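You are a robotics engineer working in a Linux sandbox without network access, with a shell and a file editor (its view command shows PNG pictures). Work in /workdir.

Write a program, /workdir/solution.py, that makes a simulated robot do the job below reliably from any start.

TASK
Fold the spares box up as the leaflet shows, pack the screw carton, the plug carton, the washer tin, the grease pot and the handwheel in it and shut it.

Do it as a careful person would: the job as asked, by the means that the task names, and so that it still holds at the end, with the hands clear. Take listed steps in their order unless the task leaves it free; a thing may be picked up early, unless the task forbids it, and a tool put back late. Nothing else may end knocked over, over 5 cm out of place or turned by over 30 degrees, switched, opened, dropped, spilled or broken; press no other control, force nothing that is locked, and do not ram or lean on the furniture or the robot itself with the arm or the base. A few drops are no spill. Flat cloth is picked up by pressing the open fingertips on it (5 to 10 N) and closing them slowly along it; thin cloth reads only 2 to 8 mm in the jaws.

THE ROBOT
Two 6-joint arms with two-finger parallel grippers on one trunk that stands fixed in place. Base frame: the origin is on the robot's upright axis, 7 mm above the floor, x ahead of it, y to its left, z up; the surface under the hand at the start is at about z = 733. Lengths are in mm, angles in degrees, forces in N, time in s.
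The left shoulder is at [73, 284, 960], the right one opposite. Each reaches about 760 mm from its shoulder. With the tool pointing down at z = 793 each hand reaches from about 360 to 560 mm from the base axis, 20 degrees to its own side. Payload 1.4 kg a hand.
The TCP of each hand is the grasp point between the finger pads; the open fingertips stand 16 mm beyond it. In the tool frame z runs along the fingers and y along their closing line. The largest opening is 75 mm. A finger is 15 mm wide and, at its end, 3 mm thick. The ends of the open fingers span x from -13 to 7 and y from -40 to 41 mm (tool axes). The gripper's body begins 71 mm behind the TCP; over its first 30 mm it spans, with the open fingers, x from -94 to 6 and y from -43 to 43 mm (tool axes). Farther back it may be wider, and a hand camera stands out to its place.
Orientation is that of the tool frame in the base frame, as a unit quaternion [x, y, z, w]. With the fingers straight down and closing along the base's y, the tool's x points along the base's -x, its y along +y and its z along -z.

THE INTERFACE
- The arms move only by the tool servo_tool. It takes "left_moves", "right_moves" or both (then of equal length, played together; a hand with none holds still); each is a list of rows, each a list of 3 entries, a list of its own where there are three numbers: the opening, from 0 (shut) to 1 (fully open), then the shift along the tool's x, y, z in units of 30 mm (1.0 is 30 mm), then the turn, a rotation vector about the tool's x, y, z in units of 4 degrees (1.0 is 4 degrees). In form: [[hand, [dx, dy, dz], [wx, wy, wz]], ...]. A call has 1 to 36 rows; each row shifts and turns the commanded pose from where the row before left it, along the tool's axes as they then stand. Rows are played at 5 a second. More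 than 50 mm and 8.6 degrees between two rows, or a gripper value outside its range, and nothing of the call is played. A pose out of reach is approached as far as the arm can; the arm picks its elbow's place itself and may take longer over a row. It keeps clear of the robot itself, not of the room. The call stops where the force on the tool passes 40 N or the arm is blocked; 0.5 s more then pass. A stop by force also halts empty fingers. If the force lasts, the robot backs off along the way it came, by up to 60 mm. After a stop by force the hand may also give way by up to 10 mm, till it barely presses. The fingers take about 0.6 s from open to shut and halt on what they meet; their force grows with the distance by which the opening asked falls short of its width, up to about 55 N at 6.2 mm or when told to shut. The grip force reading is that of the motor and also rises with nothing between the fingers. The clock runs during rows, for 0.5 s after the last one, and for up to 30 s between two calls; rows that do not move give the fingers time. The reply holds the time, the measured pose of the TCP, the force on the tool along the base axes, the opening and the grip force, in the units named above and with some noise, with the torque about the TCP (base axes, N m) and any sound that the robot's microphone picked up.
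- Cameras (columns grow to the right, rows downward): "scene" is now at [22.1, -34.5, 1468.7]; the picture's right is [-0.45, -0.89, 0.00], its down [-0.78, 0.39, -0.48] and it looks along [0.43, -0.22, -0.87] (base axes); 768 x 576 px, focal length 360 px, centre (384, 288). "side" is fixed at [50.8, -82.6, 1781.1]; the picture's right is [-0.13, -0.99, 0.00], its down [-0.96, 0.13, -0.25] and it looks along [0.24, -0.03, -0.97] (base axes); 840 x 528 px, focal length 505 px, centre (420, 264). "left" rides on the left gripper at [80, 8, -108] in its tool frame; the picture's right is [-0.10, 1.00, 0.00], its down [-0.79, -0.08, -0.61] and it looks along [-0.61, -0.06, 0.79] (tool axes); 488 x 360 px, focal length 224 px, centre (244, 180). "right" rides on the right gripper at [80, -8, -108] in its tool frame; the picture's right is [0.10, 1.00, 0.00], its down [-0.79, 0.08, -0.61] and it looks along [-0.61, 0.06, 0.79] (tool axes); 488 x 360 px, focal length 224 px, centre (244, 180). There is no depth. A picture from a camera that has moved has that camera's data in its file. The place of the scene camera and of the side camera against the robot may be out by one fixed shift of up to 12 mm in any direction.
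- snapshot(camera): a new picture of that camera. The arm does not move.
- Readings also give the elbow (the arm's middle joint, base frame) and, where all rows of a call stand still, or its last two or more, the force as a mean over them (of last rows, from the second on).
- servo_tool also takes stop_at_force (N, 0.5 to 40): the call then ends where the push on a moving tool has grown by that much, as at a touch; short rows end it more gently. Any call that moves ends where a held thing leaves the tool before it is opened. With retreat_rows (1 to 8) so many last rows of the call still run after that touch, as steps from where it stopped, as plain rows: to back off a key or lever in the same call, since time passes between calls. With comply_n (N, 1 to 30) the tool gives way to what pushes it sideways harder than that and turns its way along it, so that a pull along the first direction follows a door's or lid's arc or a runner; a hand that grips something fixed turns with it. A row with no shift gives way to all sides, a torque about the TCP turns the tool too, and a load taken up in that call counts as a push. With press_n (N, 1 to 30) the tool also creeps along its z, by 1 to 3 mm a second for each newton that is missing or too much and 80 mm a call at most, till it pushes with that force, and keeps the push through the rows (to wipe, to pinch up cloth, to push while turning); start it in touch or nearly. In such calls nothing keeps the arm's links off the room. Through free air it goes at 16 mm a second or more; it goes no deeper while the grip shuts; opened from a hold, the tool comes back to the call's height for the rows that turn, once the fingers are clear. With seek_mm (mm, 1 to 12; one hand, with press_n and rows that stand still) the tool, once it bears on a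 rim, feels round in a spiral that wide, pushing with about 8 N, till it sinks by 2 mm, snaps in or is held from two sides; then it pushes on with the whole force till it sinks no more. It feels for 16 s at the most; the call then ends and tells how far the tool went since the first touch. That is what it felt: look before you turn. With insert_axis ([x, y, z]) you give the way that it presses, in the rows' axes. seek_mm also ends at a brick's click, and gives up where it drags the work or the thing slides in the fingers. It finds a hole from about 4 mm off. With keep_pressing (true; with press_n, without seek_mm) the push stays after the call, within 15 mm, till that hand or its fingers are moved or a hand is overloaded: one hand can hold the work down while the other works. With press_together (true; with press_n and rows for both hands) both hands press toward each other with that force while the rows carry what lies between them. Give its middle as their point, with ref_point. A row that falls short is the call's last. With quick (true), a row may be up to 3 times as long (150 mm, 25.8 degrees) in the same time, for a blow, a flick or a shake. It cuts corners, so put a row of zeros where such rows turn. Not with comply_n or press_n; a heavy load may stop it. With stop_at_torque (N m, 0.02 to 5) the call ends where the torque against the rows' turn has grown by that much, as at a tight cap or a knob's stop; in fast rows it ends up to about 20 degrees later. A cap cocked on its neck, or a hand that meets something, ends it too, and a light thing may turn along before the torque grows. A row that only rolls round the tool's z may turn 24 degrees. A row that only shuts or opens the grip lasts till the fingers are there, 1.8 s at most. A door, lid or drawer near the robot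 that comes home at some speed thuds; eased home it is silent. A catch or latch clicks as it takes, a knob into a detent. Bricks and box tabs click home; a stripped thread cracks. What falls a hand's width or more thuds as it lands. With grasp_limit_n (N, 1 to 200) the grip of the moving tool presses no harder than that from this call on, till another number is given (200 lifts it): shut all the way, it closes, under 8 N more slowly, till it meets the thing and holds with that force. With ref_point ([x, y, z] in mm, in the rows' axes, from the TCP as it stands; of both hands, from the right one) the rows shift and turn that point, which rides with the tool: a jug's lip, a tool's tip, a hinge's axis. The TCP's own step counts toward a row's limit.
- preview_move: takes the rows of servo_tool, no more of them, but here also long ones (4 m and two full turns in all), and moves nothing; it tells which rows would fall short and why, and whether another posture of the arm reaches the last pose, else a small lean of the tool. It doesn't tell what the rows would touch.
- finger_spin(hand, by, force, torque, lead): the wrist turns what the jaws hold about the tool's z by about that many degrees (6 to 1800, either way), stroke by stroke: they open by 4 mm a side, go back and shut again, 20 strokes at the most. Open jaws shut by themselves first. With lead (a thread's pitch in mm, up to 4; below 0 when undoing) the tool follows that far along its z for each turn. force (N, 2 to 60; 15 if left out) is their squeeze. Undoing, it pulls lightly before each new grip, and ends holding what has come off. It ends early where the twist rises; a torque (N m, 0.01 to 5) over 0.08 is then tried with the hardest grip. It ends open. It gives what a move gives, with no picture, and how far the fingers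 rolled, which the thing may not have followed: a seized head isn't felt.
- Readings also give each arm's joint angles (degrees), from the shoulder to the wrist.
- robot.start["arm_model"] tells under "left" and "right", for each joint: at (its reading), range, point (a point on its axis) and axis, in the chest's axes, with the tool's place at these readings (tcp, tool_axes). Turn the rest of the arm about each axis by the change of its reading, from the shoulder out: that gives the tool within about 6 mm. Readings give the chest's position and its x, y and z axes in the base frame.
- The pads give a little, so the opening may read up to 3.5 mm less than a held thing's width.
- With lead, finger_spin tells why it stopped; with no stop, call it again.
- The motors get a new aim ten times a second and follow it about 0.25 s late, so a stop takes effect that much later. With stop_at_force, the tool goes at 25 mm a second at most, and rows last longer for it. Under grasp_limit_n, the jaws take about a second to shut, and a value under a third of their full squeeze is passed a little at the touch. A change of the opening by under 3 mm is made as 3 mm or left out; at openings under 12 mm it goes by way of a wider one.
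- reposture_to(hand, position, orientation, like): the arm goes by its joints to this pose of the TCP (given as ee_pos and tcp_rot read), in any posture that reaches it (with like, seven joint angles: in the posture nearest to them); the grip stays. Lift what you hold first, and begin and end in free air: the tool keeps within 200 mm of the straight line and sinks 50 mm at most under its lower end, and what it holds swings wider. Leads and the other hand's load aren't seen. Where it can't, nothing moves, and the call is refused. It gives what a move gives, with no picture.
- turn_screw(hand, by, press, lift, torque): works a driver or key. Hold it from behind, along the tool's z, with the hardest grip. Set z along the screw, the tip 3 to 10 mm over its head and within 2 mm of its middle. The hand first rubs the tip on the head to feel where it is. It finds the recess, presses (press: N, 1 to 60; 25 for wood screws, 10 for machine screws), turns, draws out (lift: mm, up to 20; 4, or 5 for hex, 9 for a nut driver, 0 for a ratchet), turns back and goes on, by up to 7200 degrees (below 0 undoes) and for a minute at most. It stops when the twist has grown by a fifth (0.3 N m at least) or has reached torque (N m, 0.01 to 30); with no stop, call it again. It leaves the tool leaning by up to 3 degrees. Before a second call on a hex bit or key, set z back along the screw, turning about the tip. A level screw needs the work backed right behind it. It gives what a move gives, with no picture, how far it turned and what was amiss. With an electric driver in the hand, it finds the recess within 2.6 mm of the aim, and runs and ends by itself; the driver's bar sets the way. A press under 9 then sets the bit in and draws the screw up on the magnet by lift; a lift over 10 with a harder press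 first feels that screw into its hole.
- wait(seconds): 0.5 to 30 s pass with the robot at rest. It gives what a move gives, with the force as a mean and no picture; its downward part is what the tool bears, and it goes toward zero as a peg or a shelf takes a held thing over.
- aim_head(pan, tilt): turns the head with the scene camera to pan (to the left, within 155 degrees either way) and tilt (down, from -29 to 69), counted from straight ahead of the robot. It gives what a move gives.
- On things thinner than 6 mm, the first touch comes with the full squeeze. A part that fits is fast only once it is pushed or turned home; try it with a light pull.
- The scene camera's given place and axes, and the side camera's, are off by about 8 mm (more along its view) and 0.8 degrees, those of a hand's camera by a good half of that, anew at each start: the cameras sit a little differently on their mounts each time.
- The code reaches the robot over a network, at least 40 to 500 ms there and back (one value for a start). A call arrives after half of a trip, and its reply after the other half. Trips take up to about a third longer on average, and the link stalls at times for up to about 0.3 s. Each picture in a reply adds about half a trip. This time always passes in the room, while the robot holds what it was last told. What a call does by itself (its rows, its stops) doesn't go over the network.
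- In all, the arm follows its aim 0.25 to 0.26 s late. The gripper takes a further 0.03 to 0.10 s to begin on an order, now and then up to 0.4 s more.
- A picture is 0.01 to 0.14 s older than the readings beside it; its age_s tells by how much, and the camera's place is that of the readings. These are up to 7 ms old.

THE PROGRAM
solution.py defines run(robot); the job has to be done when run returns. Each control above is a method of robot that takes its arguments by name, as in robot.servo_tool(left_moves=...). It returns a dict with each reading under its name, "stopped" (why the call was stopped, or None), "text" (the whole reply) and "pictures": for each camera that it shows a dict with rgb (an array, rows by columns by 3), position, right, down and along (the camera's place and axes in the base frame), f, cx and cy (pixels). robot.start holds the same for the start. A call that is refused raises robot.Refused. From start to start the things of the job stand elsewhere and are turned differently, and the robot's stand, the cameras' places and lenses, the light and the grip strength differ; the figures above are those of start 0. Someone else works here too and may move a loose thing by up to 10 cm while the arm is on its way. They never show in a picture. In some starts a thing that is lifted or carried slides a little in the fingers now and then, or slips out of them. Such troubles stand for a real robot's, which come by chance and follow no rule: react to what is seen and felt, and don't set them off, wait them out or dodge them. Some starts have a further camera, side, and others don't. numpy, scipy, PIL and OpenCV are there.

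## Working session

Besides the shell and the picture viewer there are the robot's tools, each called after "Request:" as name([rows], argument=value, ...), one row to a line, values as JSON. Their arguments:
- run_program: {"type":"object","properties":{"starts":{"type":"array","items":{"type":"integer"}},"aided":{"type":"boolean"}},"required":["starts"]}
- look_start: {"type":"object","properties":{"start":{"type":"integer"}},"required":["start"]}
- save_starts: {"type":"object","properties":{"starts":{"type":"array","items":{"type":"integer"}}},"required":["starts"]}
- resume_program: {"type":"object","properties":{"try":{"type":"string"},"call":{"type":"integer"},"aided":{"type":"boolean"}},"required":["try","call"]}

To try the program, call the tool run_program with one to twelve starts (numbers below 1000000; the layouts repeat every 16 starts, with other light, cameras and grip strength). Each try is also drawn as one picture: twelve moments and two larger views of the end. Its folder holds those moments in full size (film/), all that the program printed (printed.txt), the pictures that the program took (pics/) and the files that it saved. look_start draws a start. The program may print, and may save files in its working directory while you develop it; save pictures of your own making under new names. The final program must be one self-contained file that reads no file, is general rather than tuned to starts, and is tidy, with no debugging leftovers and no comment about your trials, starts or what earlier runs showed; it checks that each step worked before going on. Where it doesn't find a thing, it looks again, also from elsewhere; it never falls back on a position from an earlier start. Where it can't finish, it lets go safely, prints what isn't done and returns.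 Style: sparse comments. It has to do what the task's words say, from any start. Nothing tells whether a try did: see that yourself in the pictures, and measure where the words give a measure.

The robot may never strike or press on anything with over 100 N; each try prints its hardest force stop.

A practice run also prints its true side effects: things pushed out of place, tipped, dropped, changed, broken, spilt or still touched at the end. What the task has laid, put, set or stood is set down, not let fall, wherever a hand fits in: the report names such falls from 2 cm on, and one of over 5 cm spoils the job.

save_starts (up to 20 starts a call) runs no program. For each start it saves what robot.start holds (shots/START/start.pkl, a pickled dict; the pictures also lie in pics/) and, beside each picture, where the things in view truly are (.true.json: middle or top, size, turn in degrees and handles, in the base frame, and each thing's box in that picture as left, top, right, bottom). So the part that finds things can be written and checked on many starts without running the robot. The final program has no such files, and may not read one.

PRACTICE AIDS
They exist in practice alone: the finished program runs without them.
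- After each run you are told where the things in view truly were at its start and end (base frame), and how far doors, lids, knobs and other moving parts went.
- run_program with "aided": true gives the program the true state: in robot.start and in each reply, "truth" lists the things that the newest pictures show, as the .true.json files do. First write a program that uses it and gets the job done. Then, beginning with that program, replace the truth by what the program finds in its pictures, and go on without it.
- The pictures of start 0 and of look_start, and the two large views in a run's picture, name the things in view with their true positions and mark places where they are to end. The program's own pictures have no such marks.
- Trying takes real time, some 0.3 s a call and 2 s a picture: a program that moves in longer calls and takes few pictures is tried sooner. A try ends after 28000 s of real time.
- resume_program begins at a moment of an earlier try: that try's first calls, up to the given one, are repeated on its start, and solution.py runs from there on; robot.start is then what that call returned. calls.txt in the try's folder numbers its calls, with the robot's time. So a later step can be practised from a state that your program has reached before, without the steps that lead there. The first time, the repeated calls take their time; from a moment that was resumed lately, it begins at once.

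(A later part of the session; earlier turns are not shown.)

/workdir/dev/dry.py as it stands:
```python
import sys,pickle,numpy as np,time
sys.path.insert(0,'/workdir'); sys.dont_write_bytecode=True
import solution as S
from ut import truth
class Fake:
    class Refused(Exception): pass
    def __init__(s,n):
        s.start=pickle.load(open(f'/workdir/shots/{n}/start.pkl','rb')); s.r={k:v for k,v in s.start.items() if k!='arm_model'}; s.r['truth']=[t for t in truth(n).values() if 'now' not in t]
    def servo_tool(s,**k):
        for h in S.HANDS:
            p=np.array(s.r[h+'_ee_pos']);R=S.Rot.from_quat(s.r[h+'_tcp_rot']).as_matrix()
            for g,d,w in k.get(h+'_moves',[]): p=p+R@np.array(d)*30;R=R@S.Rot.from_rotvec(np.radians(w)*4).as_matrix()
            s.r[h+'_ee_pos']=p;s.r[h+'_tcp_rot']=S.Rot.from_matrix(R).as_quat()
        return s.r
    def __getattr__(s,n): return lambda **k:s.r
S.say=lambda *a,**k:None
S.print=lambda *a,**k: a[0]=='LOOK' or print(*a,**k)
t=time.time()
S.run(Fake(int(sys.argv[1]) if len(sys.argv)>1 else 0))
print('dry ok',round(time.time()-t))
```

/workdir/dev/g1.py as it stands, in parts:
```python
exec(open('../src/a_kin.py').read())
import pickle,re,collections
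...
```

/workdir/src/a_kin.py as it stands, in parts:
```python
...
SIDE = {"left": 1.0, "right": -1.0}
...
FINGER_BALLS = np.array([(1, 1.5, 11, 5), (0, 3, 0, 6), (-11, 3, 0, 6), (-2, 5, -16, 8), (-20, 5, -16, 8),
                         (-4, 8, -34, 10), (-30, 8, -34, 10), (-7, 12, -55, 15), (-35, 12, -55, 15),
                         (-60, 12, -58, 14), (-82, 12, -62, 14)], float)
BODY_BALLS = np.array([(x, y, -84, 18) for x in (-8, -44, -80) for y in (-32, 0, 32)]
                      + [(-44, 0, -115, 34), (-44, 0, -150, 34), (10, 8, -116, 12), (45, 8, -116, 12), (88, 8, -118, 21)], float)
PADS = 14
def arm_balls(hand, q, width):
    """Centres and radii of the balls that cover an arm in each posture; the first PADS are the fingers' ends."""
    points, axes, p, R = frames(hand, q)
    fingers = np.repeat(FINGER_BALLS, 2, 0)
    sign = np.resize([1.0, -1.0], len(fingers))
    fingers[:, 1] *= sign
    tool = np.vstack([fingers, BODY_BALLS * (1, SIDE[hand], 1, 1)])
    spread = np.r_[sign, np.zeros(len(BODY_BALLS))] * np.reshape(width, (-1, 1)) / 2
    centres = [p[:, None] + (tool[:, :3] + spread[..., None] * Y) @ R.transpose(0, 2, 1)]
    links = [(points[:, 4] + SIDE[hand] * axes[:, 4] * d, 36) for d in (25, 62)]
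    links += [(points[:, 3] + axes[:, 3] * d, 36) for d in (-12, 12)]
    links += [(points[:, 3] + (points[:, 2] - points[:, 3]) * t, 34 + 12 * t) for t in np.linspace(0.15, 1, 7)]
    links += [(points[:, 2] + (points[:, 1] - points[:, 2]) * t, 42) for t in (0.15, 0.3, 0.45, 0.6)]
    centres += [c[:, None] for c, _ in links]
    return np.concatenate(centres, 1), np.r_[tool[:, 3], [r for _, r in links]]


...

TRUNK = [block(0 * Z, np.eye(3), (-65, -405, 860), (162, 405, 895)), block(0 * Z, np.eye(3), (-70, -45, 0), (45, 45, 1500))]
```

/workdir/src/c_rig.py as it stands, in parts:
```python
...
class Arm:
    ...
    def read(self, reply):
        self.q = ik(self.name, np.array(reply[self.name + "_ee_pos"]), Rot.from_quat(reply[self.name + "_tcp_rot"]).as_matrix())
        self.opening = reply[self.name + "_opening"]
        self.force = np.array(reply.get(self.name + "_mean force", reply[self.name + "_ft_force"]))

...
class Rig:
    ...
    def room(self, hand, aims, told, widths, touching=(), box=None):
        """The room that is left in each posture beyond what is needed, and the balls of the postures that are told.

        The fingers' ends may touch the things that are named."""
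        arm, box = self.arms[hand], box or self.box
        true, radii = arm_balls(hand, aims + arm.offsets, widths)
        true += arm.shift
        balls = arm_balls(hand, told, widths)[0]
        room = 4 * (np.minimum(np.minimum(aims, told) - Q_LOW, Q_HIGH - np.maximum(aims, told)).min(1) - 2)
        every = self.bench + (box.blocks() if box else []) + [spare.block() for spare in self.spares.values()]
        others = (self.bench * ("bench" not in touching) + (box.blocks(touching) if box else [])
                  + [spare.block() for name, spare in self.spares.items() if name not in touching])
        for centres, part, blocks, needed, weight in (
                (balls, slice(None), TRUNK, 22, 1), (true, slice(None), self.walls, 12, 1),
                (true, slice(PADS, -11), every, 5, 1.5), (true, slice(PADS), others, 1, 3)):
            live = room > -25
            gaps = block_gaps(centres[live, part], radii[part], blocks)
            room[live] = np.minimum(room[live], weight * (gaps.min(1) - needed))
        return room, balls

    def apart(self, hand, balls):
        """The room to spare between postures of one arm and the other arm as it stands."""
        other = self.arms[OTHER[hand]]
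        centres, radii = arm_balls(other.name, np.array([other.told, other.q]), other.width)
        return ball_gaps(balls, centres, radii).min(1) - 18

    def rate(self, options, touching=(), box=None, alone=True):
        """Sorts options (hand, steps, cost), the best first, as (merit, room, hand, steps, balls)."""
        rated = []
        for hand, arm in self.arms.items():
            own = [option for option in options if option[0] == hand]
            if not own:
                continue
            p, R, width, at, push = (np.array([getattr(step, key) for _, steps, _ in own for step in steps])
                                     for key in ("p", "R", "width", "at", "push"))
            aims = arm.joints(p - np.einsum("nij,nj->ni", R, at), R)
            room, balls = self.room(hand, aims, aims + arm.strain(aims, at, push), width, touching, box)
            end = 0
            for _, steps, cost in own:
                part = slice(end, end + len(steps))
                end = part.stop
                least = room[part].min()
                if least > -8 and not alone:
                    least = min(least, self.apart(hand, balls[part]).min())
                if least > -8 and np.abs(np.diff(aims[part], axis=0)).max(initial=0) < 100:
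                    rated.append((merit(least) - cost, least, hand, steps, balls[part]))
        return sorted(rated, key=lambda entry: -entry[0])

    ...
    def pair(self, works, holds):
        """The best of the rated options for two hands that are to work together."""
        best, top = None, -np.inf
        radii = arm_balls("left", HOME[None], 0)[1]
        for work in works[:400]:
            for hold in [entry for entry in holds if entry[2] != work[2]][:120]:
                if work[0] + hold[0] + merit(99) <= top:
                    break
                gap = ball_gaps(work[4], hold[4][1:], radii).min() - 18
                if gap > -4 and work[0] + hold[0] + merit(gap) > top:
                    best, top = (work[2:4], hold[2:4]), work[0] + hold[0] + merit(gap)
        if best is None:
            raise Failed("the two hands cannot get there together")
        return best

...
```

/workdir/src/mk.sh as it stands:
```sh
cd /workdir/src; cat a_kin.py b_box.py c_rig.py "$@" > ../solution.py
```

```bash
cd /workdir/src && python3 - <<'E'
s=open('a_kin.py').read()
s=s.replace('''(-7, 12, -55, 15), (-35, 12, -55, 15),
                         (-60, 12, -58, 14), (-82, 12, -62, 14)], float)''','''(-2, 14, -54, 12), (-34, 14, -62, 13),
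                         (-59, 9, -51, 14), (-85, 15, -62, 12)], float)''')
s=s.replace('''[(x, y, -84, 18) for x in (-8, -44, -80) for y in (-32, 0, 32)]
                      + [(-44, 0, -115, 34), (-44, 0, -150, 34), (10, 8, -116, 12), (45, 8, -116, 12), (88, 8, -118, 21)]''','''[(x, y, -83, 14 if y else 19) for x in (-10, -44, -79) for y in (-30, 0, 30)]
                      + [(-44, 0, -115, 32), (-43, 0, -160, 34), (10, 8, -116, 12), (46, 8, -118, 16), (85, 8, -121, 18)]''')
s=s.replace('''axes[:, 4] * d, 36) for d in (25, 62)]
    links += [(points[:, 3] + axes[:, 3] * d, 36) for d in (-12, 12)]''','''axes[:, 4] * d, 37) for d in (22, 70)]
    links += [(points[:, 3], 46), ((points[:, 3] + points[:, 4]) / 2 + SIDE[hand] * axes[:, 4] * 55, 30)]''')
s=s.replace("(-65, -405, 860), (162, 405, 895)","(-65, -410, 792), (164, 410, 856)")
open('a_kin.py','w').write(s)
s=open('c_rig.py').read()
s=s.replace("TRUNK, 22, 1)","TRUNK, 6, 1)").replace(".min(1) - 18",".min(1) - 14").replace(".min() - 18",".min() - 14").replace("least > -8","least > -2").replace("gap > -4","gap > -2")
open('c_rig.py','w').write(s)
E
cd ../dev; python3 g1.py | awk '{print $(NF-5),$(NF-2),$NF}' | tr '\n' ';'; sed -i "s/a\[0\]=='LOOK'/not a or a[0]=='LOOK'/" dry.py; sh ../src/mk.sh x_practice.py x1.py; python3 dry.py 12 2>&1 | cut -c1-100 | tail -2
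```

```text
5.0: 123, 6});7 -4. 6.];13 1. 7.];25 -1. 4.];8 -5. 3.];5 -4. 7.];30 3. 12.];[ 5. 18.];57 1. 9.];61 -1. 11.];14 -1. 10.];3 1. 3.];31 -1. 4.];13 1. 4.];7 -1. 1.];21 -2. 1.];7 -0. 1.];19 -1. 1.];5 1. 3.];13 2. 6.];47 1. 3.];23 2. 6.];16 1. 29.];4 -1. 1.];28 1. 4.];12 2. 4.];4 -1. 2.];left side left (40, 1, 0)
press 75.0 0.0N [] | shut 75.0 0.0N [] | -8 75.0 0.0N [] | -2 75.0 0.0N [] | 4 75.0 0.0N [] | 10 75.
```

Request:
run_program(starts=[12], aided=true)

```text
start 12: the program crashed; ended at 23 s after 15 calls; force stops 0; side effects: none; picture: runs/021_start12/film.png
truly, at the start (base frame, mm): spares box middle [340.0, 34.0, 742.0], turned 44.0 degrees; screw carton middle [490.0, -228.0, 752.0], turned -105.0 degrees; spares box inside top [339.0, 35.0, 744.0], turned 44.0 degrees; plug carton middle [673.0, -34.0, 752.0], turned -43.0 degrees; washer tin middle [559.0, -162.0, 751.0], turned 178.0 degrees; grease pot middle [594.0, -225.0, 753.0], turned -139.0 degrees; handwheel middle [603.0, 69.0, 753.0], turned 52.0 degrees; spares box back wall middle [259.0, 117.0, 742.0], turned to -0.0 degrees (shut 90.0, open 0.0); spares box left front ear middle [332.0, -138.0, 742.0], turned to -0.0 degrees (shut 90.0, open 0.0); spares box right side middle [430.0, 122.0, 742.0], turned to 0.0 degrees (shut 90.0, open 0.0); spares box right back ear middle [349.0, 205.0, 742.0], turned to 0.0 degrees (shut 90.0, open 0.0); leaflet middle [459.0, 287.0, 888.0], turned -51.0 degrees; spares box left side middle [250.0, -54.0, 742.0], turned to 0.0 degrees (shut 90.0, open 0.0); spares box left back ear middle [169.0, 29.0, 742.0], turned to 0.0 degrees (shut 90.0, open 0.0); spares box front wall middle [421.0, -49.0, 742.0],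 turned to -0.0 degrees (shut 90.0, open 0.0); spares box lid middle [181.0, 196.0, 742.0], turned to 0.0 degrees (shut 90.0, open 0.0)
truly, at the end (base frame, mm): spares box middle [310.0, 5.0, 742.0], turned 40.0 degrees; screw carton middle [490.0, -228.0, 752.0], turned -105.0 degrees; spares box inside top [309.0, 6.0, 744.0], turned 40.0 degrees; plug carton middle [673.0, -34.0, 752.0], turned -43.0 degrees; washer tin middle [559.0, -162.0, 751.0], turned 178.0 degrees; grease pot middle [594.0, -225.0, 753.0], turned -139.0 degrees; handwheel middle [603.0, 69.0, 753.0], turned 52.0 degrees; spares box front wall middle [384.0, -85.0, 742.0], turned to 0.0 degrees (shut 90.0, open 0.0); spares box wall top middle [402.0, -106.0, 742.0], turned to -0.0 degrees (shut 90.0, open 0.0); spares box right side middle [407.0, 85.0, 742.0], turned to 0.0 degrees (shut 90.0, open 0.0); spares box inner wall middle [420.0, -127.0, 742.0], turned to -0.0 degrees (shut 90.0, open 0.0); spares box right front ear middle [482.0, -5.0, 742.0], turned to 0.0 degrees (shut 90.0, open 0.0); spares box left side middle [213.0, -76.0, 742.0], turned to 0.0 degrees (shut 90.0, open 0.0); spares box left front ear middle [288.0, -166.0, 742.0], turned to 0.0 degrees (shut 90.0, open 0.0); spares box back wall middle [236.0, 94.0, 742.0], turned to -0.0 degrees (shut 90.0, open 0.0); spares box right back ear middle [333.0, 174.0, 742.0], turned to 0.0 degrees (shut 90.0, open 0.0)
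truly, parts that move: spares box back wall turns from 90 (shut) to 0 (open) degrees: -0 at the start, -0 to -0 on the way, -0 at the end; spares box left front ear turns from 90 (shut) to 0 (open) degrees: -0 at the start, -0 to -0 on the way, 0 at the end; spares box right side turns from 90 (shut) to 0 (open) degrees: 0 at the start, 0 to 0 on the way, 0 at the end; spares box right back ear turns from 90 (shut) to 0 (open) degrees: 0 at the start, 0 to 0 on the way, 0 at the end; spares box left side turns from 90 (shut) to 0 (open) degrees: 0 at the start, 0 to 0 on the way, 0 at the end; spares box left back ear turns from 90 (shut) to 0 (open) degrees: 0 at the start, 0 to 0 on the way, 0 at the end; spares box front wall turns from 90 (shut) to 0 (open) degrees: -0 at the start, -0 to -0 on the way, 0 at the end; spares box lid turns from 90 (shut) to 0 (open) degrees: 0 at the start, 0 to 0 on the way, 0 at the end
LOOK  ([340.0, 34.0, 742.0], 44.0, 0) 
 l at [ 17.8 -37.8   0.9] err [-2.2  2.2 -2.1] [ 0.4 -0.1  0. ] F [-0.2 -2.4 10.6] w 75.0 
 l at [-28.9 -39.    1.6] err [ 0.7  2.6 -1.4] [0.4 0.3 0.5] F [ 1.9  0.2 10.5] w 75.0 
 l at [-32.8 -40.6  31.8] err [-3.2  1.  -1.2] [0.3 0.8 0.2] F [ 0.1 -0.6  0.7] w 75.0 
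LOOK  ([316.0, 11.0, 742.0], 41.0, 0) 
 l at [ 19.6 -37.5   1.6] err [-0.4  2.5 -1.4] [0.3 0.1 0.5] F [ 0.9 -2.  10.9] w 75.0 
 l at [  6.1 -38.8   1.6] err [ 0.3  2.6 -1.4] [0.7 0.5 0.2] F [ 0.7  3.2 10.1] w 74.8 
 l at [  3.6 -41.1  30.9] err [-2.2  0.3 -2.1] [0.3 0.8 0.1] F [ 0.8  0.6 -0.8] w 75.0 
LOOK  ([310.0, 5.0, 742.0], 40.0, 0) 
Traceback (most recent call last):
  File "solution.py", line 545, in run
    turn_up(rig, "left side", 49, (-40, 0, 40), -14)
    ~~~~~~~^^^^^^^^^^^^^^^^^^^^^^^^^^^^^^^^^^^^^^^^^
  File "solution.py", line 520, in turn_up
    hand, steps = rig.choose(options, ("bench", *PANELS))
                  ~~~~~~~~~~^^^^^^^^^^^^^^^^^^^^^^^^^^^^^
  File "solution.py", line 378, in choose
    raise Failed("no hand can get there")
<run_path>.Failed: no hand can get there
```

```bash
cd /workdir; ls; ls src dev runs; cat src/mk.sh; cat src/a_kin.py
```

```text
dev
pics
runs
shots
solution.py
src
start0
v
dev:
c12.txt
cal_fit.pkl
dry.py
e1.py
e_lift.py
g1.py
g2.py
guard.pkl
kin.py
lib0.py
mont.py
rig0.py
show.sh
t1.py
t10.py
t2.py
t3.py
t4.py
t5.py
t6.py
t7.py
t8.py
t8b.py
t9.py
ut.py
vis0.py

runs:
002_start0
003_start0
004_start0
004_start12
005_start0
006_start0
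007_start0
008_start12
009_start0
010_start12
011_start12
012_start12
013_start12
014_start0
015_start0
016_start0
017_start0
018_start12
019_start12
020_start0
021_start12

src:
a_kin.py
b_box.py
c_rig.py
mk.sh
x1.py
x2.py
x3.py
x_practice.py
cd /workdir/src; cat a_kin.py b_box.py c_rig.py "$@" > ../solution.py
"""Folds the spares box, packs the five spares in it and shuts it. Lengths in mm, angles in degrees."""
from itertools import product

import cv2
import numpy as np
from scipy.ndimage import map_coordinates
from scipy.optimize import least_squares
from scipy.sparse.csgraph import dijkstra
from scipy.spatial.transform import Rotation as Rot


class Failed(Exception):
    """A step could not be done."""


# ---------------------------------------------------------------- kinematics

HANDS = ("left", "right")
SIDE = {"left": 1.0, "right": -1.0}
OTHER = {"left": "right", "right": "left"}
X, Y, Z = np.eye(3)
DOWN = np.diag([-1.0, 1.0, -1.0])
TIP = 16.0 * Z
OPEN = 75.0
Q_LOW = np.array([-148.0, -88, 20, -88, 2, -118])
Q_HIGH = np.array([173.0, 118, 175, 88, 178, 118])


def unit(v):
    return v / np.maximum(np.linalg.norm(v, axis=-1, keepdims=True), 1e-9)


def rot(axis, deg):
    return Rot.from_rotvec(np.multiply.outer(np.radians(deg), axis)).as_matrix()


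def heading(deg):
    return np.array([np.cos(np.radians(deg)), np.sin(np.radians(deg)), 0.0])


def bearing(v):
    return np.degrees(np.arctan2(v[1], v[0]))


def wrap(deg, period=360.0):
    return (deg + period / 2) % period - period / 2


def leaning(yaw, toward=0.0, lean=0.0):
    """The tool down and turned by yaw, its fingers then swung toward a bearing."""
    return rot(heading(toward - 90), lean) @ rot(Z, yaw) @ DOWN


def ik(hand, p, R):
    """Joint angles for poses of the TCP; the elbow's is out of range where the arm is too short."""
    s = SIDE[hand]
    w = p - 166.2 * R[..., 2] - 44.0 * R[..., 0] - (60.0, 300.0 * s, 960.0)
    pan = np.arctan2(w[..., 1], w[..., 0])
    L = rot(Z, -np.degrees(pan)) @ R
    swing = np.arcsin(np.clip(L[..., 1, 2], -1, 1))
    dip = np.pi / 2 - np.arctan2(L[..., 0, 2], -L[..., 2, 2])
    roll = np.arctan2(L[..., 1, 0], L[..., 1, 1])
    r = np.hypot(w[..., 0], w[..., 1]) - 20.0 - 74.0 * np.cos(dip)
    h = w[..., 2] + 74.0 * np.sin(dip)
    upper, fore, kink = 264.0, np.hypot(245.0, 60.0), np.arctan2(60.0, 245.0)
    stretch = (r * r + h * h - upper ** 2 - fore ** 2) / (2 * upper * fore)
    bend = np.arccos(np.clip(stretch, -1, 1))
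    q2 = np.arctan2(r, h) - np.arctan2(fore * np.sin(bend), upper + fore * np.cos(bend))
    q3 = bend + kink - np.maximum(stretch - 1, 0)
    return np.degrees(np.stack([-s * pan, q2, q3, dip - q2 - q3 + np.pi / 2, np.pi / 2 + s * swing, -s * roll], -1))


def frames(hand, q):
    """Points on the six joint axes, the axes, and the pose of the TCP."""
    s = SIDE[hand]
    R = rot(Z, -s * q[..., 0])
    points = [0 * R[..., 0] + (60.0, 300.0 * s, 960.0)]
    axes = [-s * R[..., 2]] + [R[..., 1]] * 3
    for link, turn in (((20.0, 0, 0), q[..., 1]), ((0, 0, 264.0), q[..., 2] - 90), ((245.0, 0, 60.0), q[..., 3])):
        points.append(points[-1] + R @ link)
        R = R @ rot(Y, turn)
    points += [points[-1] + 74.0 * R[..., 0]] * 2
    axes.append(s * R[..., 2])
    R = R @ rot(Z, s * (q[..., 4] - 90))
    axes.append(-s * R[..., 0])
    R = R @ rot(X, -s * q[..., 5]) @ np.array([[0, 0, 1.0], [0, 1, 0], [-1, 0, 0]])
    return np.stack(points, -2), np.stack(axes, -2), points[-1] + R @ (44.0, 0, 166.2), R


# Balls (x, y, z, radius) in the tool frame that cover a finger, and the gripper with its camera.
FINGER_BALLS = np.array([(1, 1.5, 11, 5), (0, 3, 0, 6), (-11, 3, 0, 6), (-2, 5, -16, 8), (-20, 5, -16, 8),
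                         (-4, 8, -34, 10), (-30, 8, -34, 10), (-2, 14, -54, 12), (-34, 14, -62, 13),
                         (-59, 9, -51, 14), (-85, 15, -62, 12)], float)
BODY_BALLS = np.array([(x, y, -83, 14 if y else 19) for x in (-10, -44, -79) for y in (-30, 0, 30)]
                      + [(-44, 0, -115, 32), (-43, 0, -160, 34), (10, 8, -116, 12), (46, 8, -118, 16), (85, 8, -121, 18)], float)
PADS = 14


def arm_balls(hand, q, width):
    """Centres and radii of the balls that cover an arm in each posture; the first PADS are the fingers' ends."""
    points, axes, p, R = frames(hand, q)
    fingers = np.repeat(FINGER_BALLS, 2, 0)
    sign = np.resize([1.0, -1.0], len(fingers))
    fingers[:, 1] *= sign
    tool = np.vstack([fingers, BODY_BALLS * (1, SIDE[hand], 1, 1)])
    spread = np.r_[sign, np.zeros(len(BODY_BALLS))] * np.reshape(width, (-1, 1)) / 2
    centres = [p[:, None] + (tool[:, :3] + spread[..., None] * Y) @ R.transpose(0, 2, 1)]
    links = [(points[:, 4] + SIDE[hand] * axes[:, 4] * d, 37) for d in (22, 70)]
    links += [(points[:, 3], 46), ((points[:, 3] + points[:, 4]) / 2 + SIDE[hand] * axes[:, 4] * 55, 30)]
    links += [(points[:, 3] + (points[:, 2] - points[:, 3]) * t, 34 + 12 * t) for t in np.linspace(0.15, 1, 7)]
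    links += [(points[:, 2] + (points[:, 1] - points[:, 2]) * t, 42) for t in (0.15, 0.3, 0.45, 0.6)]
    centres += [c[:, None] for c, _ in links]
    return np.concatenate(centres, 1), np.r_[tool[:, 3], [r for _, r in links]]


def block(origin, axes, low, high):
    low, high = np.minimum(low, high), np.maximum(low, high)
    return origin + axes @ (low + high) / 2, axes, (high - low) / 2


def block_gaps(centres, radii, blocks):
    gaps = np.full(centres.shape[:-1], 999.0)
    for middle, axes, half in blocks:
        d = np.abs((centres - middle) @ axes) - half
        out = np.maximum(d, 0)
        deep = np.maximum(np.maximum(d[..., 0], d[..., 1]), d[..., 2])
        gaps = np.minimum(gaps, np.sqrt(np.einsum("...i,...i", out, out)) + np.minimum(deep, 0))
    return gaps - radii


def ball_gaps(a, b, radii):
    """The gap between two arms for each pair of their postures."""
    u, v = a.reshape(-1, 3), b.reshape(-1, 3)
    d = np.sqrt(np.maximum((u * u).sum(1)[:, None] + (v * v).sum(1) - 2 * u @ v.T, 0))
    return ((d.reshape(len(a), len(radii), len(b), -1) - radii).min(3) - radii[:, None]).min(1)


TRUNK = [block(0 * Z, np.eye(3), (-65, -410, 792), (164, 410, 856)), block(0 * Z, np.eye(3), (-70, -45, 0), (45, 45, 1500))]
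```

```bash
cd /workdir; cat src/b_box.py src/c_rig.py
```

```text
# ---------------------------------------------------------------- the box

CARD = 3.0


def blank_panels():
    """For each panel: its parent, a point of its crease, the way out from the parent and its outline when flat."""
    def band(x0, y0, x1, y1):
        return [(-x0, y0), (x0, y0), (x1, y1), (-x1, y1)]

    panels = {
        "base": (None, (0, 0), 0, band(101.5, -91.5, 101.5, 91.5)),
        "front wall": ("base", (0, -91.5), -90, band(101.5, -91.5, 101.5, -140.8)),
        "wall top": ("front wall", (0, -140.8), -90, band(97, -140.8, 97, -147.4)),
        "inner wall": ("wall top", (0, -147.4), -90, band(97, -147.4, 97, -192)),
        "back wall": ("base", (0, 91.5), 90, band(101.5, 91.5, 101.5, 140.5)),
        "lid": ("back wall", (0, 140.5), 90, band(96.5, 140.5, 96.5, 315.5)),
        "lid flap": ("lid", (0, 315.5), 90, band(92, 315.5, 80, 357.5)),
    }
    for name, s in (("left", -1), ("right", 1)):
        def mirrored(points, t=1):
            return [(s * x, t * y) for x, y in points]

        panels[name + " side"] = ("base", (101.5 * s, 0), 90 - 90 * s, mirrored([(101.5, -88), (150.5, -88), (150.5, 88), (101.5, 88)]))
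        panels[name + " lid wing"] = ("lid", (96.5 * s, 228), 90 - 90 * s, mirrored(
            [(96.5, 146), (111, 155), (123, 167), (132, 180.5), (138, 194), (138, 295.5), (96.5, 309.5)]))
        for end, t in (("front", -1), ("back", 1)):
            panels[f"{name} {end} ear"] = (name + " side", (126.5 * s, 88 * t), 90 * t, mirrored(
                [(104, 88), (148.6, 88), (148.6, 127), (139, 146), (104, 146)], t))
    return {name: (parent, np.array([*at, CARD / 2]), way, np.c_[outline, np.full(len(outline), CARD / 2)])
            for name, (parent, at, way, outline) in panels.items()}


PANELS = blank_panels()


class Box:
    """The place of the box and the angles of its creases. Its x points to the right side, its y to the back."""

    def __init__(self, centre, yaw, angles=None):
        self.centre, self.yaw, self.axes = np.array(centre, float), yaw, rot(Z, yaw)
        self.angles = dict(angles or dict.fromkeys(PANELS, 0.0))

    def moved(self, centre, yaw):
        return Box(centre, yaw, self.angles)

    def folded(self, angles):
        return Box(self.centre, self.yaw, {**self.angles, **angles})

    def at(self, x, y, z):
        return self.centre + self.axes @ (x, y, z)

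    def pose(self, name):
        """Shift and turn that take a panel from the flat drawing to where it is."""
        parent, pivot, way, _ = PANELS[name]
        if parent is None:
            return self.centre, self.axes
        o, M = self.pose(parent)
        turn = rot(heading(way - 90), self.angles[name])
        return o + M @ (pivot - turn @ pivot), M @ turn

    def crease(self, name):
        """A crease's middle and axes: x out of the parent panel, y along the crease, z to the inside of the box."""
        parent, pivot, way, _ = PANELS[name]
        o, M = self.pose(parent)
        return o + M @ pivot, M @ rot(Z, way)

    def outline(self, name):
        o, M = self.pose(name)
        return o + PANELS[name][3] @ M.T

    def blocks(self, without=()):
        return [block(*self.pose(name), flat.min(0) - Z * CARD / 2, flat.max(0) + Z * CARD / 2)
                for name, (_, _, _, flat) in PANELS.items() if name not in without]


# ---------------------------------------------------------------- moving the arms

LAG = np.array([0.28, 0.68, 0.5, 0.45, 0.45, 0.43])
STIFFNESS = np.array([80, 80, 80, 10, 10, 10]) * 1e3
HOME = np.array([-5.0, -10.0, 118.0, 72.0, 90.0, 0.0])


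class Step:
    """A waypoint: the tool's point `at` comes to p, turned as R, and pushes there with the force `push`."""

    def __init__(self, p, R, width, at=TIP, push=0 * Z, speed=60.0, hold=0):
        self.p, self.R, self.width, self.at, self.push, self.speed, self.hold = p, R, width, at, push, speed, hold

    def but(self, **changes):
        return Step(**{**vars(self), **changes})


class Arm:
    """One arm: its readings, what it has been told, and how its true pose differs from the one that is read."""

    def __init__(self, name, reply):
        self.name = name
        self.offsets, self.shift = np.zeros(6), np.zeros(3)
        self.read(reply)
        self.width = self.opening
        self.rebase()

    def read(self, reply):
        self.q = ik(self.name, np.array(reply[self.name + "_ee_pos"]), Rot.from_quat(reply[self.name + "_tcp_rot"]).as_matrix())
        self.opening = reply[self.name + "_opening"]
        self.force = np.array(reply.get(self.name + "_mean force", reply[self.name + "_ft_force"]))

    def rebase(self):
        self.aim, self.told = self.q, self.q
        self.push, self.lead = np.zeros(3), np.zeros(6)

    def pose(self, q=None, at=0 * Z):
        p, R = frames(self.name, (self.q if q is None else q) + self.offsets)[2:]
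        return p + self.shift + R @ at, R

    def joints(self, p, R):
        return ik(self.name, p - self.shift, R) - self.offsets

    def strain(self, q, at, push):
        """How far the soft joints must be told beyond q to push with this force."""
        points, axes, p, R = frames(self.name, q + self.offsets)
        levers = np.cross(axes, (p + np.einsum("...ij,...j", R, at))[..., None, :] - points)
        return np.degrees(np.einsum("...ij,...j", levers, push) / STIFFNESS)

    def rows(self, steps):
        """The steps as (aim, told, opening) for each fifth of a second."""
        rows = []
        for step in steps:
            p0, R0 = self.pose(self.aim, step.at)
            turn = Rot.from_matrix(R0.T @ step.R).as_rotvec(degrees=True)
            goal = self.joints(step.p - step.R @ step.at, step.R)
            n = 1 + int(max(np.linalg.norm(step.p - p0) * 5 / step.speed, np.linalg.norm(turn) / 5,
                            np.abs(goal - self.aim).max() / 5, np.linalg.norm(step.push - self.push) / 4))
            t = np.arange(1, n + 1) / n
            R = R0 @ rot(turn, t)
            aims = self.joints(p0 + np.outer(t, step.p - p0) - R @ step.at, R)
            strains = self.strain(aims, step.at, self.push + np.outer(t, step.push - self.push))
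            self.push, self.width = step.push, step.width
            rows += self.follow(aims, strains)
            rows += rows[-1:] * step.hold
        return rows

    def follow(self, aims, strains):
        rows = []
        for aim, strain in zip(aims, strains):
            self.lead = np.clip(self.lead + 2.0 * (aim - self.aim), -LAG, LAG)
            self.aim = aim
            rows.append((np.clip(aim + self.lead + strain, Q_LOW, Q_HIGH), self.width))
        return rows


class Rig:
    """Both arms and what stands round them."""

    def __init__(self, robot):
        self.robot = robot
        self.arms = {hand: Arm(hand, robot.start) for hand in HANDS}
        self.box, self.bench, self.walls, self.spares = None, [], [], {}
        self.heard = ""

    def play(self, hand, rows, **options):
        arm = self.arms[hand]
        moves = []
        for told, width in rows:
            for parts in range(1, 40):
                p, R = frames(hand, np.linspace(arm.told, told, parts + 1))[2:]
                shifts = np.einsum("nji,nj->ni", R[:-1], np.diff(p, axis=0)) / 30
                turns = Rot.from_matrix(R[:-1].transpose(0, 2, 1) @ R[1:]).as_rotvec(degrees=True) / 4
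                if np.linalg.norm(shifts, axis=1).max() < 1.5 and np.linalg.norm(turns, axis=1).max() < 2.1:
                    break
            moves += [[min(width / OPEN, 1.0), s.tolist(), t.tolist()] for s, t in zip(shifts, turns)]
            arm.told = told
        for k in range(0, len(moves), 36):
            reply = self.robot.servo_tool(**{hand + "_moves": moves[k:k + 36]}, **options)
            self.heard += reply["text"]
            for each in self.arms.values():
                each.read(reply)
            trouble = reply["stopped"] or [reply[key] for key in reply if "out of reach" in key]
            if trouble:
                arm.rebase()
                raise Failed(f"the {hand} arm was stopped: {trouble}")

    def move(self, hand, steps, grip=None):
        self.play(hand, self.arms[hand].rows(steps), **({"grasp_limit_n": grip} if grip else {}))

    def room(self, hand, aims, told, widths, touching=(), box=None):
        """The room that is left in each posture beyond what is needed, and the balls of the postures that are told.

        The fingers' ends may touch the things that are named."""
        arm, box = self.arms[hand], box or self.box
        true, radii = arm_balls(hand, aims + arm.offsets, widths)
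        true += arm.shift
        balls = arm_balls(hand, told, widths)[0]
        room = 4 * (np.minimum(np.minimum(aims, told) - Q_LOW, Q_HIGH - np.maximum(aims, told)).min(1) - 2)
        every = self.bench + (box.blocks() if box else []) + [spare.block() for spare in self.spares.values()]
        others = (self.bench * ("bench" not in touching) + (box.blocks(touching) if box else [])
                  + [spare.block() for name, spare in self.spares.items() if name not in touching])
        for centres, part, blocks, needed, weight in (
                (balls, slice(None), TRUNK, 6, 1), (true, slice(None), self.walls, 12, 1),
                (true, slice(PADS, -11), every, 5, 1.5), (true, slice(PADS), others, 1, 3)):
            live = room > -25
            gaps = block_gaps(centres[live, part], radii[part], blocks)
            room[live] = np.minimum(room[live], weight * (gaps.min(1) - needed))
        return room, balls

    def apart(self, hand, balls):
        """The room to spare between postures of one arm and the other arm as it stands."""
        other = self.arms[OTHER[hand]]
        centres, radii = arm_balls(other.name, np.array([other.told, other.q]), other.width)
        return ball_gaps(balls, centres, radii).min(1) - 14

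    def rate(self, options, touching=(), box=None, alone=True):
        """Sorts options (hand, steps, cost), the best first, as (merit, room, hand, steps, balls)."""
        rated = []
        for hand, arm in self.arms.items():
            own = [option for option in options if option[0] == hand]
            if not own:
                continue
            p, R, width, at, push = (np.array([getattr(step, key) for _, steps, _ in own for step in steps])
                                     for key in ("p", "R", "width", "at", "push"))
            aims = arm.joints(p - np.einsum("nij,nj->ni", R, at), R)
            room, balls = self.room(hand, aims, aims + arm.strain(aims, at, push), width, touching, box)
            end = 0
            for _, steps, cost in own:
                part = slice(end, end + len(steps))
                end = part.stop
                least = room[part].min()
                if least > -2 and not alone:
                    least = min(least, self.apart(hand, balls[part]).min())
                if least > -2 and np.abs(np.diff(aims[part], axis=0)).max(initial=0) < 100:
                    rated.append((merit(least) - cost, least, hand, steps, balls[part]))
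        return sorted(rated, key=lambda entry: -entry[0])

    def choose(self, options, touching=(), box=None, alone=True):
        rated = self.rate(options, touching, box, alone)
        if not rated:
            raise Failed("no hand can get there")
        return rated[0][2:4]

    def pair(self, works, holds):
        """The best of the rated options for two hands that are to work together."""
        best, top = None, -np.inf
        radii = arm_balls("left", HOME[None], 0)[1]
        for work in works[:400]:
            for hold in [entry for entry in holds if entry[2] != work[2]][:120]:
                if work[0] + hold[0] + merit(99) <= top:
                    break
                gap = ball_gaps(work[4], hold[4][1:], radii).min() - 14
                if gap > -2 and work[0] + hold[0] + merit(gap) > top:
                    best, top = (work[2:4], hold[2:4]), work[0] + hold[0] + merit(gap)
        if best is None:
            raise Failed("the two hands cannot get there together")
        return best

    def route(self, hand, goal, width):
        """Joint angles along a free way to the goal, or None."""
        arm = self.arms[hand]

        def room(aims):
            left, balls = self.room(hand, aims, aims, max(width, arm.opening))
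            return np.minimum(left - 8, self.apart(hand, balls))

        def line(a, b):
            far = np.linalg.norm(arm.pose(a)[0] - arm.pose(b)[0])
            return np.linspace(a, b, 2 + int(max(np.abs(b - a).max() / 3.5, far / 14)))[1:]

        ends = np.array([arm.aim, goal])
        p, R = arm.pose(ends)
        rng = np.random.default_rng(0)
        nodes = [ends, HOME[None]] + [arm.joints(p + Z * up, R) for up in (30, 70, 130)]
        nodes += [arm.joints(p + rng.normal((0, 0, 60), 50), R) for _ in range(15)]
        nodes += [rng.dirichlet((1, 1, 0.5), 60) @ np.vstack([ends, HOME]) + rng.normal(0, 14, (60, 6))]
        nodes = np.vstack(nodes)
        free = room(nodes)
        keep = np.r_[True, True, free[2:] > 0]
        nodes, slack = nodes[keep], np.minimum(free[keep] - 2, 0)
        cost = np.linalg.norm((nodes[:, None] - nodes) * (1, 1, 1, 0.6, 0.6, 0.3), axis=2) + 8
        checked = set()
        for _ in range(250):
            before = dijkstra(cost, indices=1, return_predecessors=True)[1]
            if before[0] < 0:
                break
            way = [0]
            while way[-1] != 1:
                way.append(before[way[-1]])
            for a, b in zip(way, way[1:]):
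                aims = line(nodes[a], nodes[b])
                k = np.arange(1, len(aims) + 1)
                if (a, b) not in checked and (room(aims) < np.minimum(np.minimum(slack[a] + k, slack[b] + len(k) - k), 0)).any():
                    cost[a, b] = cost[b, a] = 0
                    break
                checked.add((a, b))
            else:
                return np.vstack([line(nodes[a], nodes[b])[::-2][::-1] for a, b in zip(way, way[1:])])
        return None

    def go(self, hand, goal, width):
        aims = self.route(hand, goal, width)
        if aims is None:
            raise Failed(f"there is no free way for the {hand} arm")
        self.arms[hand].width = width
        self.play(hand, self.arms[hand].follow(aims, 0 * aims))

    def travel(self, hand, step):
        self.go(hand, self.arms[hand].joints(step.p - step.R @ step.at, step.R), step.width)

    def park(self, hand):
        if np.abs(self.arms[hand].aim - HOME).max() > 2:
            self.go(hand, HOME, self.arms[hand].width)


def merit(room):
    return -25 * np.exp(-room / 14)
```

```bash
cd /workdir; cat src/x_practice.py src/x1.py dev/dry.py dev/ut.py dev/mont.py
```

```text
np.set_printoptions(precision=1, suppress=True, linewidth=200)
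CAL = {0: ((733., -1, 570, 30, 195, 620), [0.18, 0.16, -0.25, 0.14, 0.34, 1.56, 2.35, 5.85, -2.16], [-0.1, 0.4, 0.72, 0.77, -1.66, 1.11, 13.06, -1.78, 0.94]),
       12: ((741., 39, 477, 66, 113, 640), [-0.36, 0.0, 1.82, -6.13, 1.29, 6.36, -16.67, 1.7, 6.29], [0.03, 0.6, -0.47, -2.75, 0.09, -1.07, -11.93, 2.02, 1.82])}


def practice(robot, n):
    if 't' not in robot.start: robot.start = robot.wait(seconds=0.5)
    rig = Rig(robot)
    (z, yaw, foot, u, edge, end), *cal = CAL[n]
    for arm, c in zip(rig.arms.values(), cal):
        arm.offsets, arm.shift = np.array(c[:6]), np.array(c[6:])
    B = rot(Z, yaw)
    rig.z = z
    rig.bench = [block(Z * z, B, (edge, -end, -40), (foot + 121, 700, 0))]
    rig.walls = [block(Z * z, B, (foot + 121, -2000, -40), (2000, 2000, 2000)), block(Z * z, B, (-500, -end, -40), (2000, -2000, 2000)),
                 block(Z * z + B @ (foot, -u, 0), B @ rot(Y, 22.2), (0, -210, 0), (50, 210, 319))]
    look(rig)
    return rig


def look(rig, *cams, tag=''):
    seen = {}
    for c in cams or ('scene', 'side'):
        for t in rig.robot.snapshot(camera=c).get('truth', []): seen[t['name'].replace('spares box ', '')] = t
    b = seen.get('spares box')
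    if b: rig.box = Box([*b['centre'][:2], rig.z], b['yaw'], rig.box and rig.box.angles)
    for k, t in seen.items():
        if 'now' in t: rig.box.angles[k] = t['now']
    print('LOOK', tag, (b['centre'], b['yaw'], b['tilt']) if b else '', ' '.join(''.join(w[0] for w in k.split()) + f"={t['now']:.0f}" for k, t in sorted(seen.items()) if 'now' in t and abs(t['now']) > .5))


def say(rig, hand, step, tag=''):
    a = rig.arms[hand]; b = rig.box; p, R = a.pose(at=step.at)
    print(tag, hand[0], 'at', b.axes.T @ (p - b.centre), 'err', b.axes.T @ (p - step.p), Rot.from_matrix(R @ step.R.T).as_rotvec(degrees=True) @ b.axes, 'F', b.axes.T @ a.force, 'w', a.opening, end=' ')


def drag(rig, centre, yaw):
    box, goal = rig.box, rig.box.moved(centre, yaw)
    options = []
    for hand, x, y, turn, pitch in product(HANDS, (-40, 20), (-40, 40), range(0, 360, 30), (-20, 0, 20)):
        a, b = (Step(each.at(x, y, CARD), each.axes @ leaning(turn) @ rot(Y, pitch), OPEN, TIP - 5 * np.sign(pitch) * X, speed=30) for each in (box, goal))
        pull = 4.5 * unit(b.p - a.p) - 9 * Z
        options.append((hand, [a.but(p=a.p + 30 * Z), a, a.but(push=-9 * Z), a.but(push=pull), b.but(push=pull), b.but(push=-9 * Z), b, b.but(p=b.p + 30 * Z)], abs(pitch) / 5))
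    hand, steps = rig.choose(options, ("bench", *PANELS))
    rig.park(OTHER[hand])
    rig.travel(hand, steps[0])
    for part in (steps[1:3],steps[3:6],steps[6:]): rig.move(hand, part); say(rig,hand,part[-1]); print()
    rig.box = goal


def turn_up(rig, name, span, alongs, r0):
    o, A = rig.box.crease(name)
    inset = 60.0 - span

    def step(way, roll, gap, width, force=0.0, up=0.0, **more):
        along, flip, pitch = way
        R = A @ rot(Y, -roll) @ rot(X, pitch) @ leaning(90 * flip)
        at = TIP - Y * np.sign(R[:, 1] @ A[:, 0]) * gap / 2 - X * 5 * np.clip(10 * R[2, 0], -1, 1)
        return Step(o + A @ (-inset, along, CARD / 2) - R[:, 2] * up, R, width, at, -force * Z, **more)

    ways = list(product(alongs, (1, -1), range(-30, 31, 10)))
    options = [(hand, [step(way, r0, OPEN, OPEN, up=45), step(way, r0, OPEN, OPEN, 20), step(way, 38, 60, 60, 18), step(way, 40, 10, 10, 12)],
                abs(way[2]) / 6 + abs(way[0]) / 30) for hand in HANDS for way in ways]
    hand, steps = rig.choose(options, ("bench", *PANELS))
    way = ways[[option[1] for option in options].index(steps) % len(ways)]
    print(name, hand, way)
    arm = rig.arms[hand]
    rig.park(OTHER[hand])
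    rig.travel(hand, steps[0])
    def go(steps, tag='', **k):
        rig.move(hand, steps, **k); r=rig.robot.snapshot(camera=hand); T=[t['now'] for t in r['truth'] if t['name'].endswith(name)]
        g=rig.heard.split(hand+'_grasp_force')[-1][1:7].split()[:1]
        print(f'{tag} {arm.opening} {g[0]}N {T}',end=' | '); return T[0] if T else 0
    go([step(way, r0, OPEN, OPEN, speed=30), step(way, r0, OPEN, OPEN, 20, hold=1)], 'press')
    go([step(way, r0, 60, 0, 20, hold=4)], 'shut', grip=10)
    for r in range(r0+6, 36, 6): go([step(way, r, arm.opening-2, 0, 20)], r)
    for w in (40, 25, 10, 0):
        if w<arm.opening: go([step(way, r, g, g, 18) for g in np.linspace(arm.opening, w, 5)[1:]], 'close')
    for over in (10,25,35,42):
        go([step(way, 5, 25, 25, 15, hold=2)], 'open')
        go([step(way, 5, 3, 0, 15, hold=4),step(way, over, 3, 0, 15, hold=2)], f'over{over}')
    go([step(way, over, 30, 30, 5, hold=2), step(way, 5, 30, 30), step(way, 5, 30, 30, up=70)], 'off')


def run(robot):
    rig = practice(robot, 12)
    goal=rig.box.at(-46,0,0)
    for _ in range(2): drag(rig, goal, 39); look(rig)
    turn_up(rig, "left side", 49, (-40, 0, 40), -14)
    for h in HANDS: rig.park(h)
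    look(rig); robot.wait(seconds=20); look(rig)
import sys,pickle,numpy as np,time
sys.path.insert(0,'/workdir'); sys.dont_write_bytecode=True
import solution as S
from ut import truth
class Fake:
    class Refused(Exception): pass
    def __init__(s,n):
        s.start=pickle.load(open(f'/workdir/shots/{n}/start.pkl','rb')); s.r={k:v for k,v in s.start.items() if k!='arm_model'}; s.r['truth']=[t for t in truth(n).values() if 'now' not in t]
    def servo_tool(s,**k):
        for h in S.HANDS:
            p=np.array(s.r[h+'_ee_pos']);R=S.Rot.from_quat(s.r[h+'_tcp_rot']).as_matrix()
            for g,d,w in k.get(h+'_moves',[]): p=p+R@np.array(d)*30;R=R@S.Rot.from_rotvec(np.radians(w)*4).as_matrix()
            s.r[h+'_ee_pos']=p;s.r[h+'_tcp_rot']=S.Rot.from_matrix(R).as_quat()
        return s.r
    def __getattr__(s,n): return lambda **k:s.r
S.say=lambda *a,**k:None
S.print=lambda *a,**k: not a or a[0]=='LOOK' or print(*a,**k)
t=time.time()
S.run(Fake(int(sys.argv[1]) if len(sys.argv)>1 else 0))
print('dry ok',round(time.time()-t))
import json, numpy as np, cv2, glob, pickle
from PIL import Image
from scipy.spatial.transform import Rotation as Rot
np.set_printoptions(precision=1, suppress=True, linewidth=200)
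def load(f):
    f=f.replace('.png','')
    d=json.load(open(f+'.json'))
    for k in('position','right','down','along'): d[k]=np.array(d[k])
    d['rgb']=np.array(Image.open(f+'.png').convert('RGB'))
    return d
def truth(s):
    T={}
    for f in glob.glob(f'/workdir/shots/{s}/pics/*.true.json'):
        for t in json.load(open(f))['things']: T[t['name']]=t
    return T
import sys, numpy as np
from PIL import Image, ImageDraw
# usage: mont.py out cols scale [rot] files...
out=sys.argv[1]; cols=int(sys.argv[2]); sc=float(sys.argv[3]); fs=sys.argv[4:]
rot=False; crop=None
if fs[0]=='rot': rot=True; fs=fs[1:]
if fs[0].startswith('crop'): crop=tuple(map(int,fs[0][4:].split(','))); fs=fs[1:]
ims=[]
for f in fs:
    im=Image.open(f).convert('RGB')
    if crop: im=im.crop(crop)
    if rot: im=im.rotate(180)
    im=im.resize((int(im.width*sc),int(im.height*sc)),Image.LANCZOS)
    ImageDraw.Draw(im).text((3,3),f.split('/')[-1],fill=(255,255,0))
    ims.append(im)
w=max(i.width for i in ims);h=max(i.height for i in ims)
M=Image.new('RGB',(w*cols,h*((len(ims)+cols-1)//cols)))
for k,i in enumerate(ims): M.paste(i,(w*(k%cols),h*(k//cols)))
M.save(out)
```

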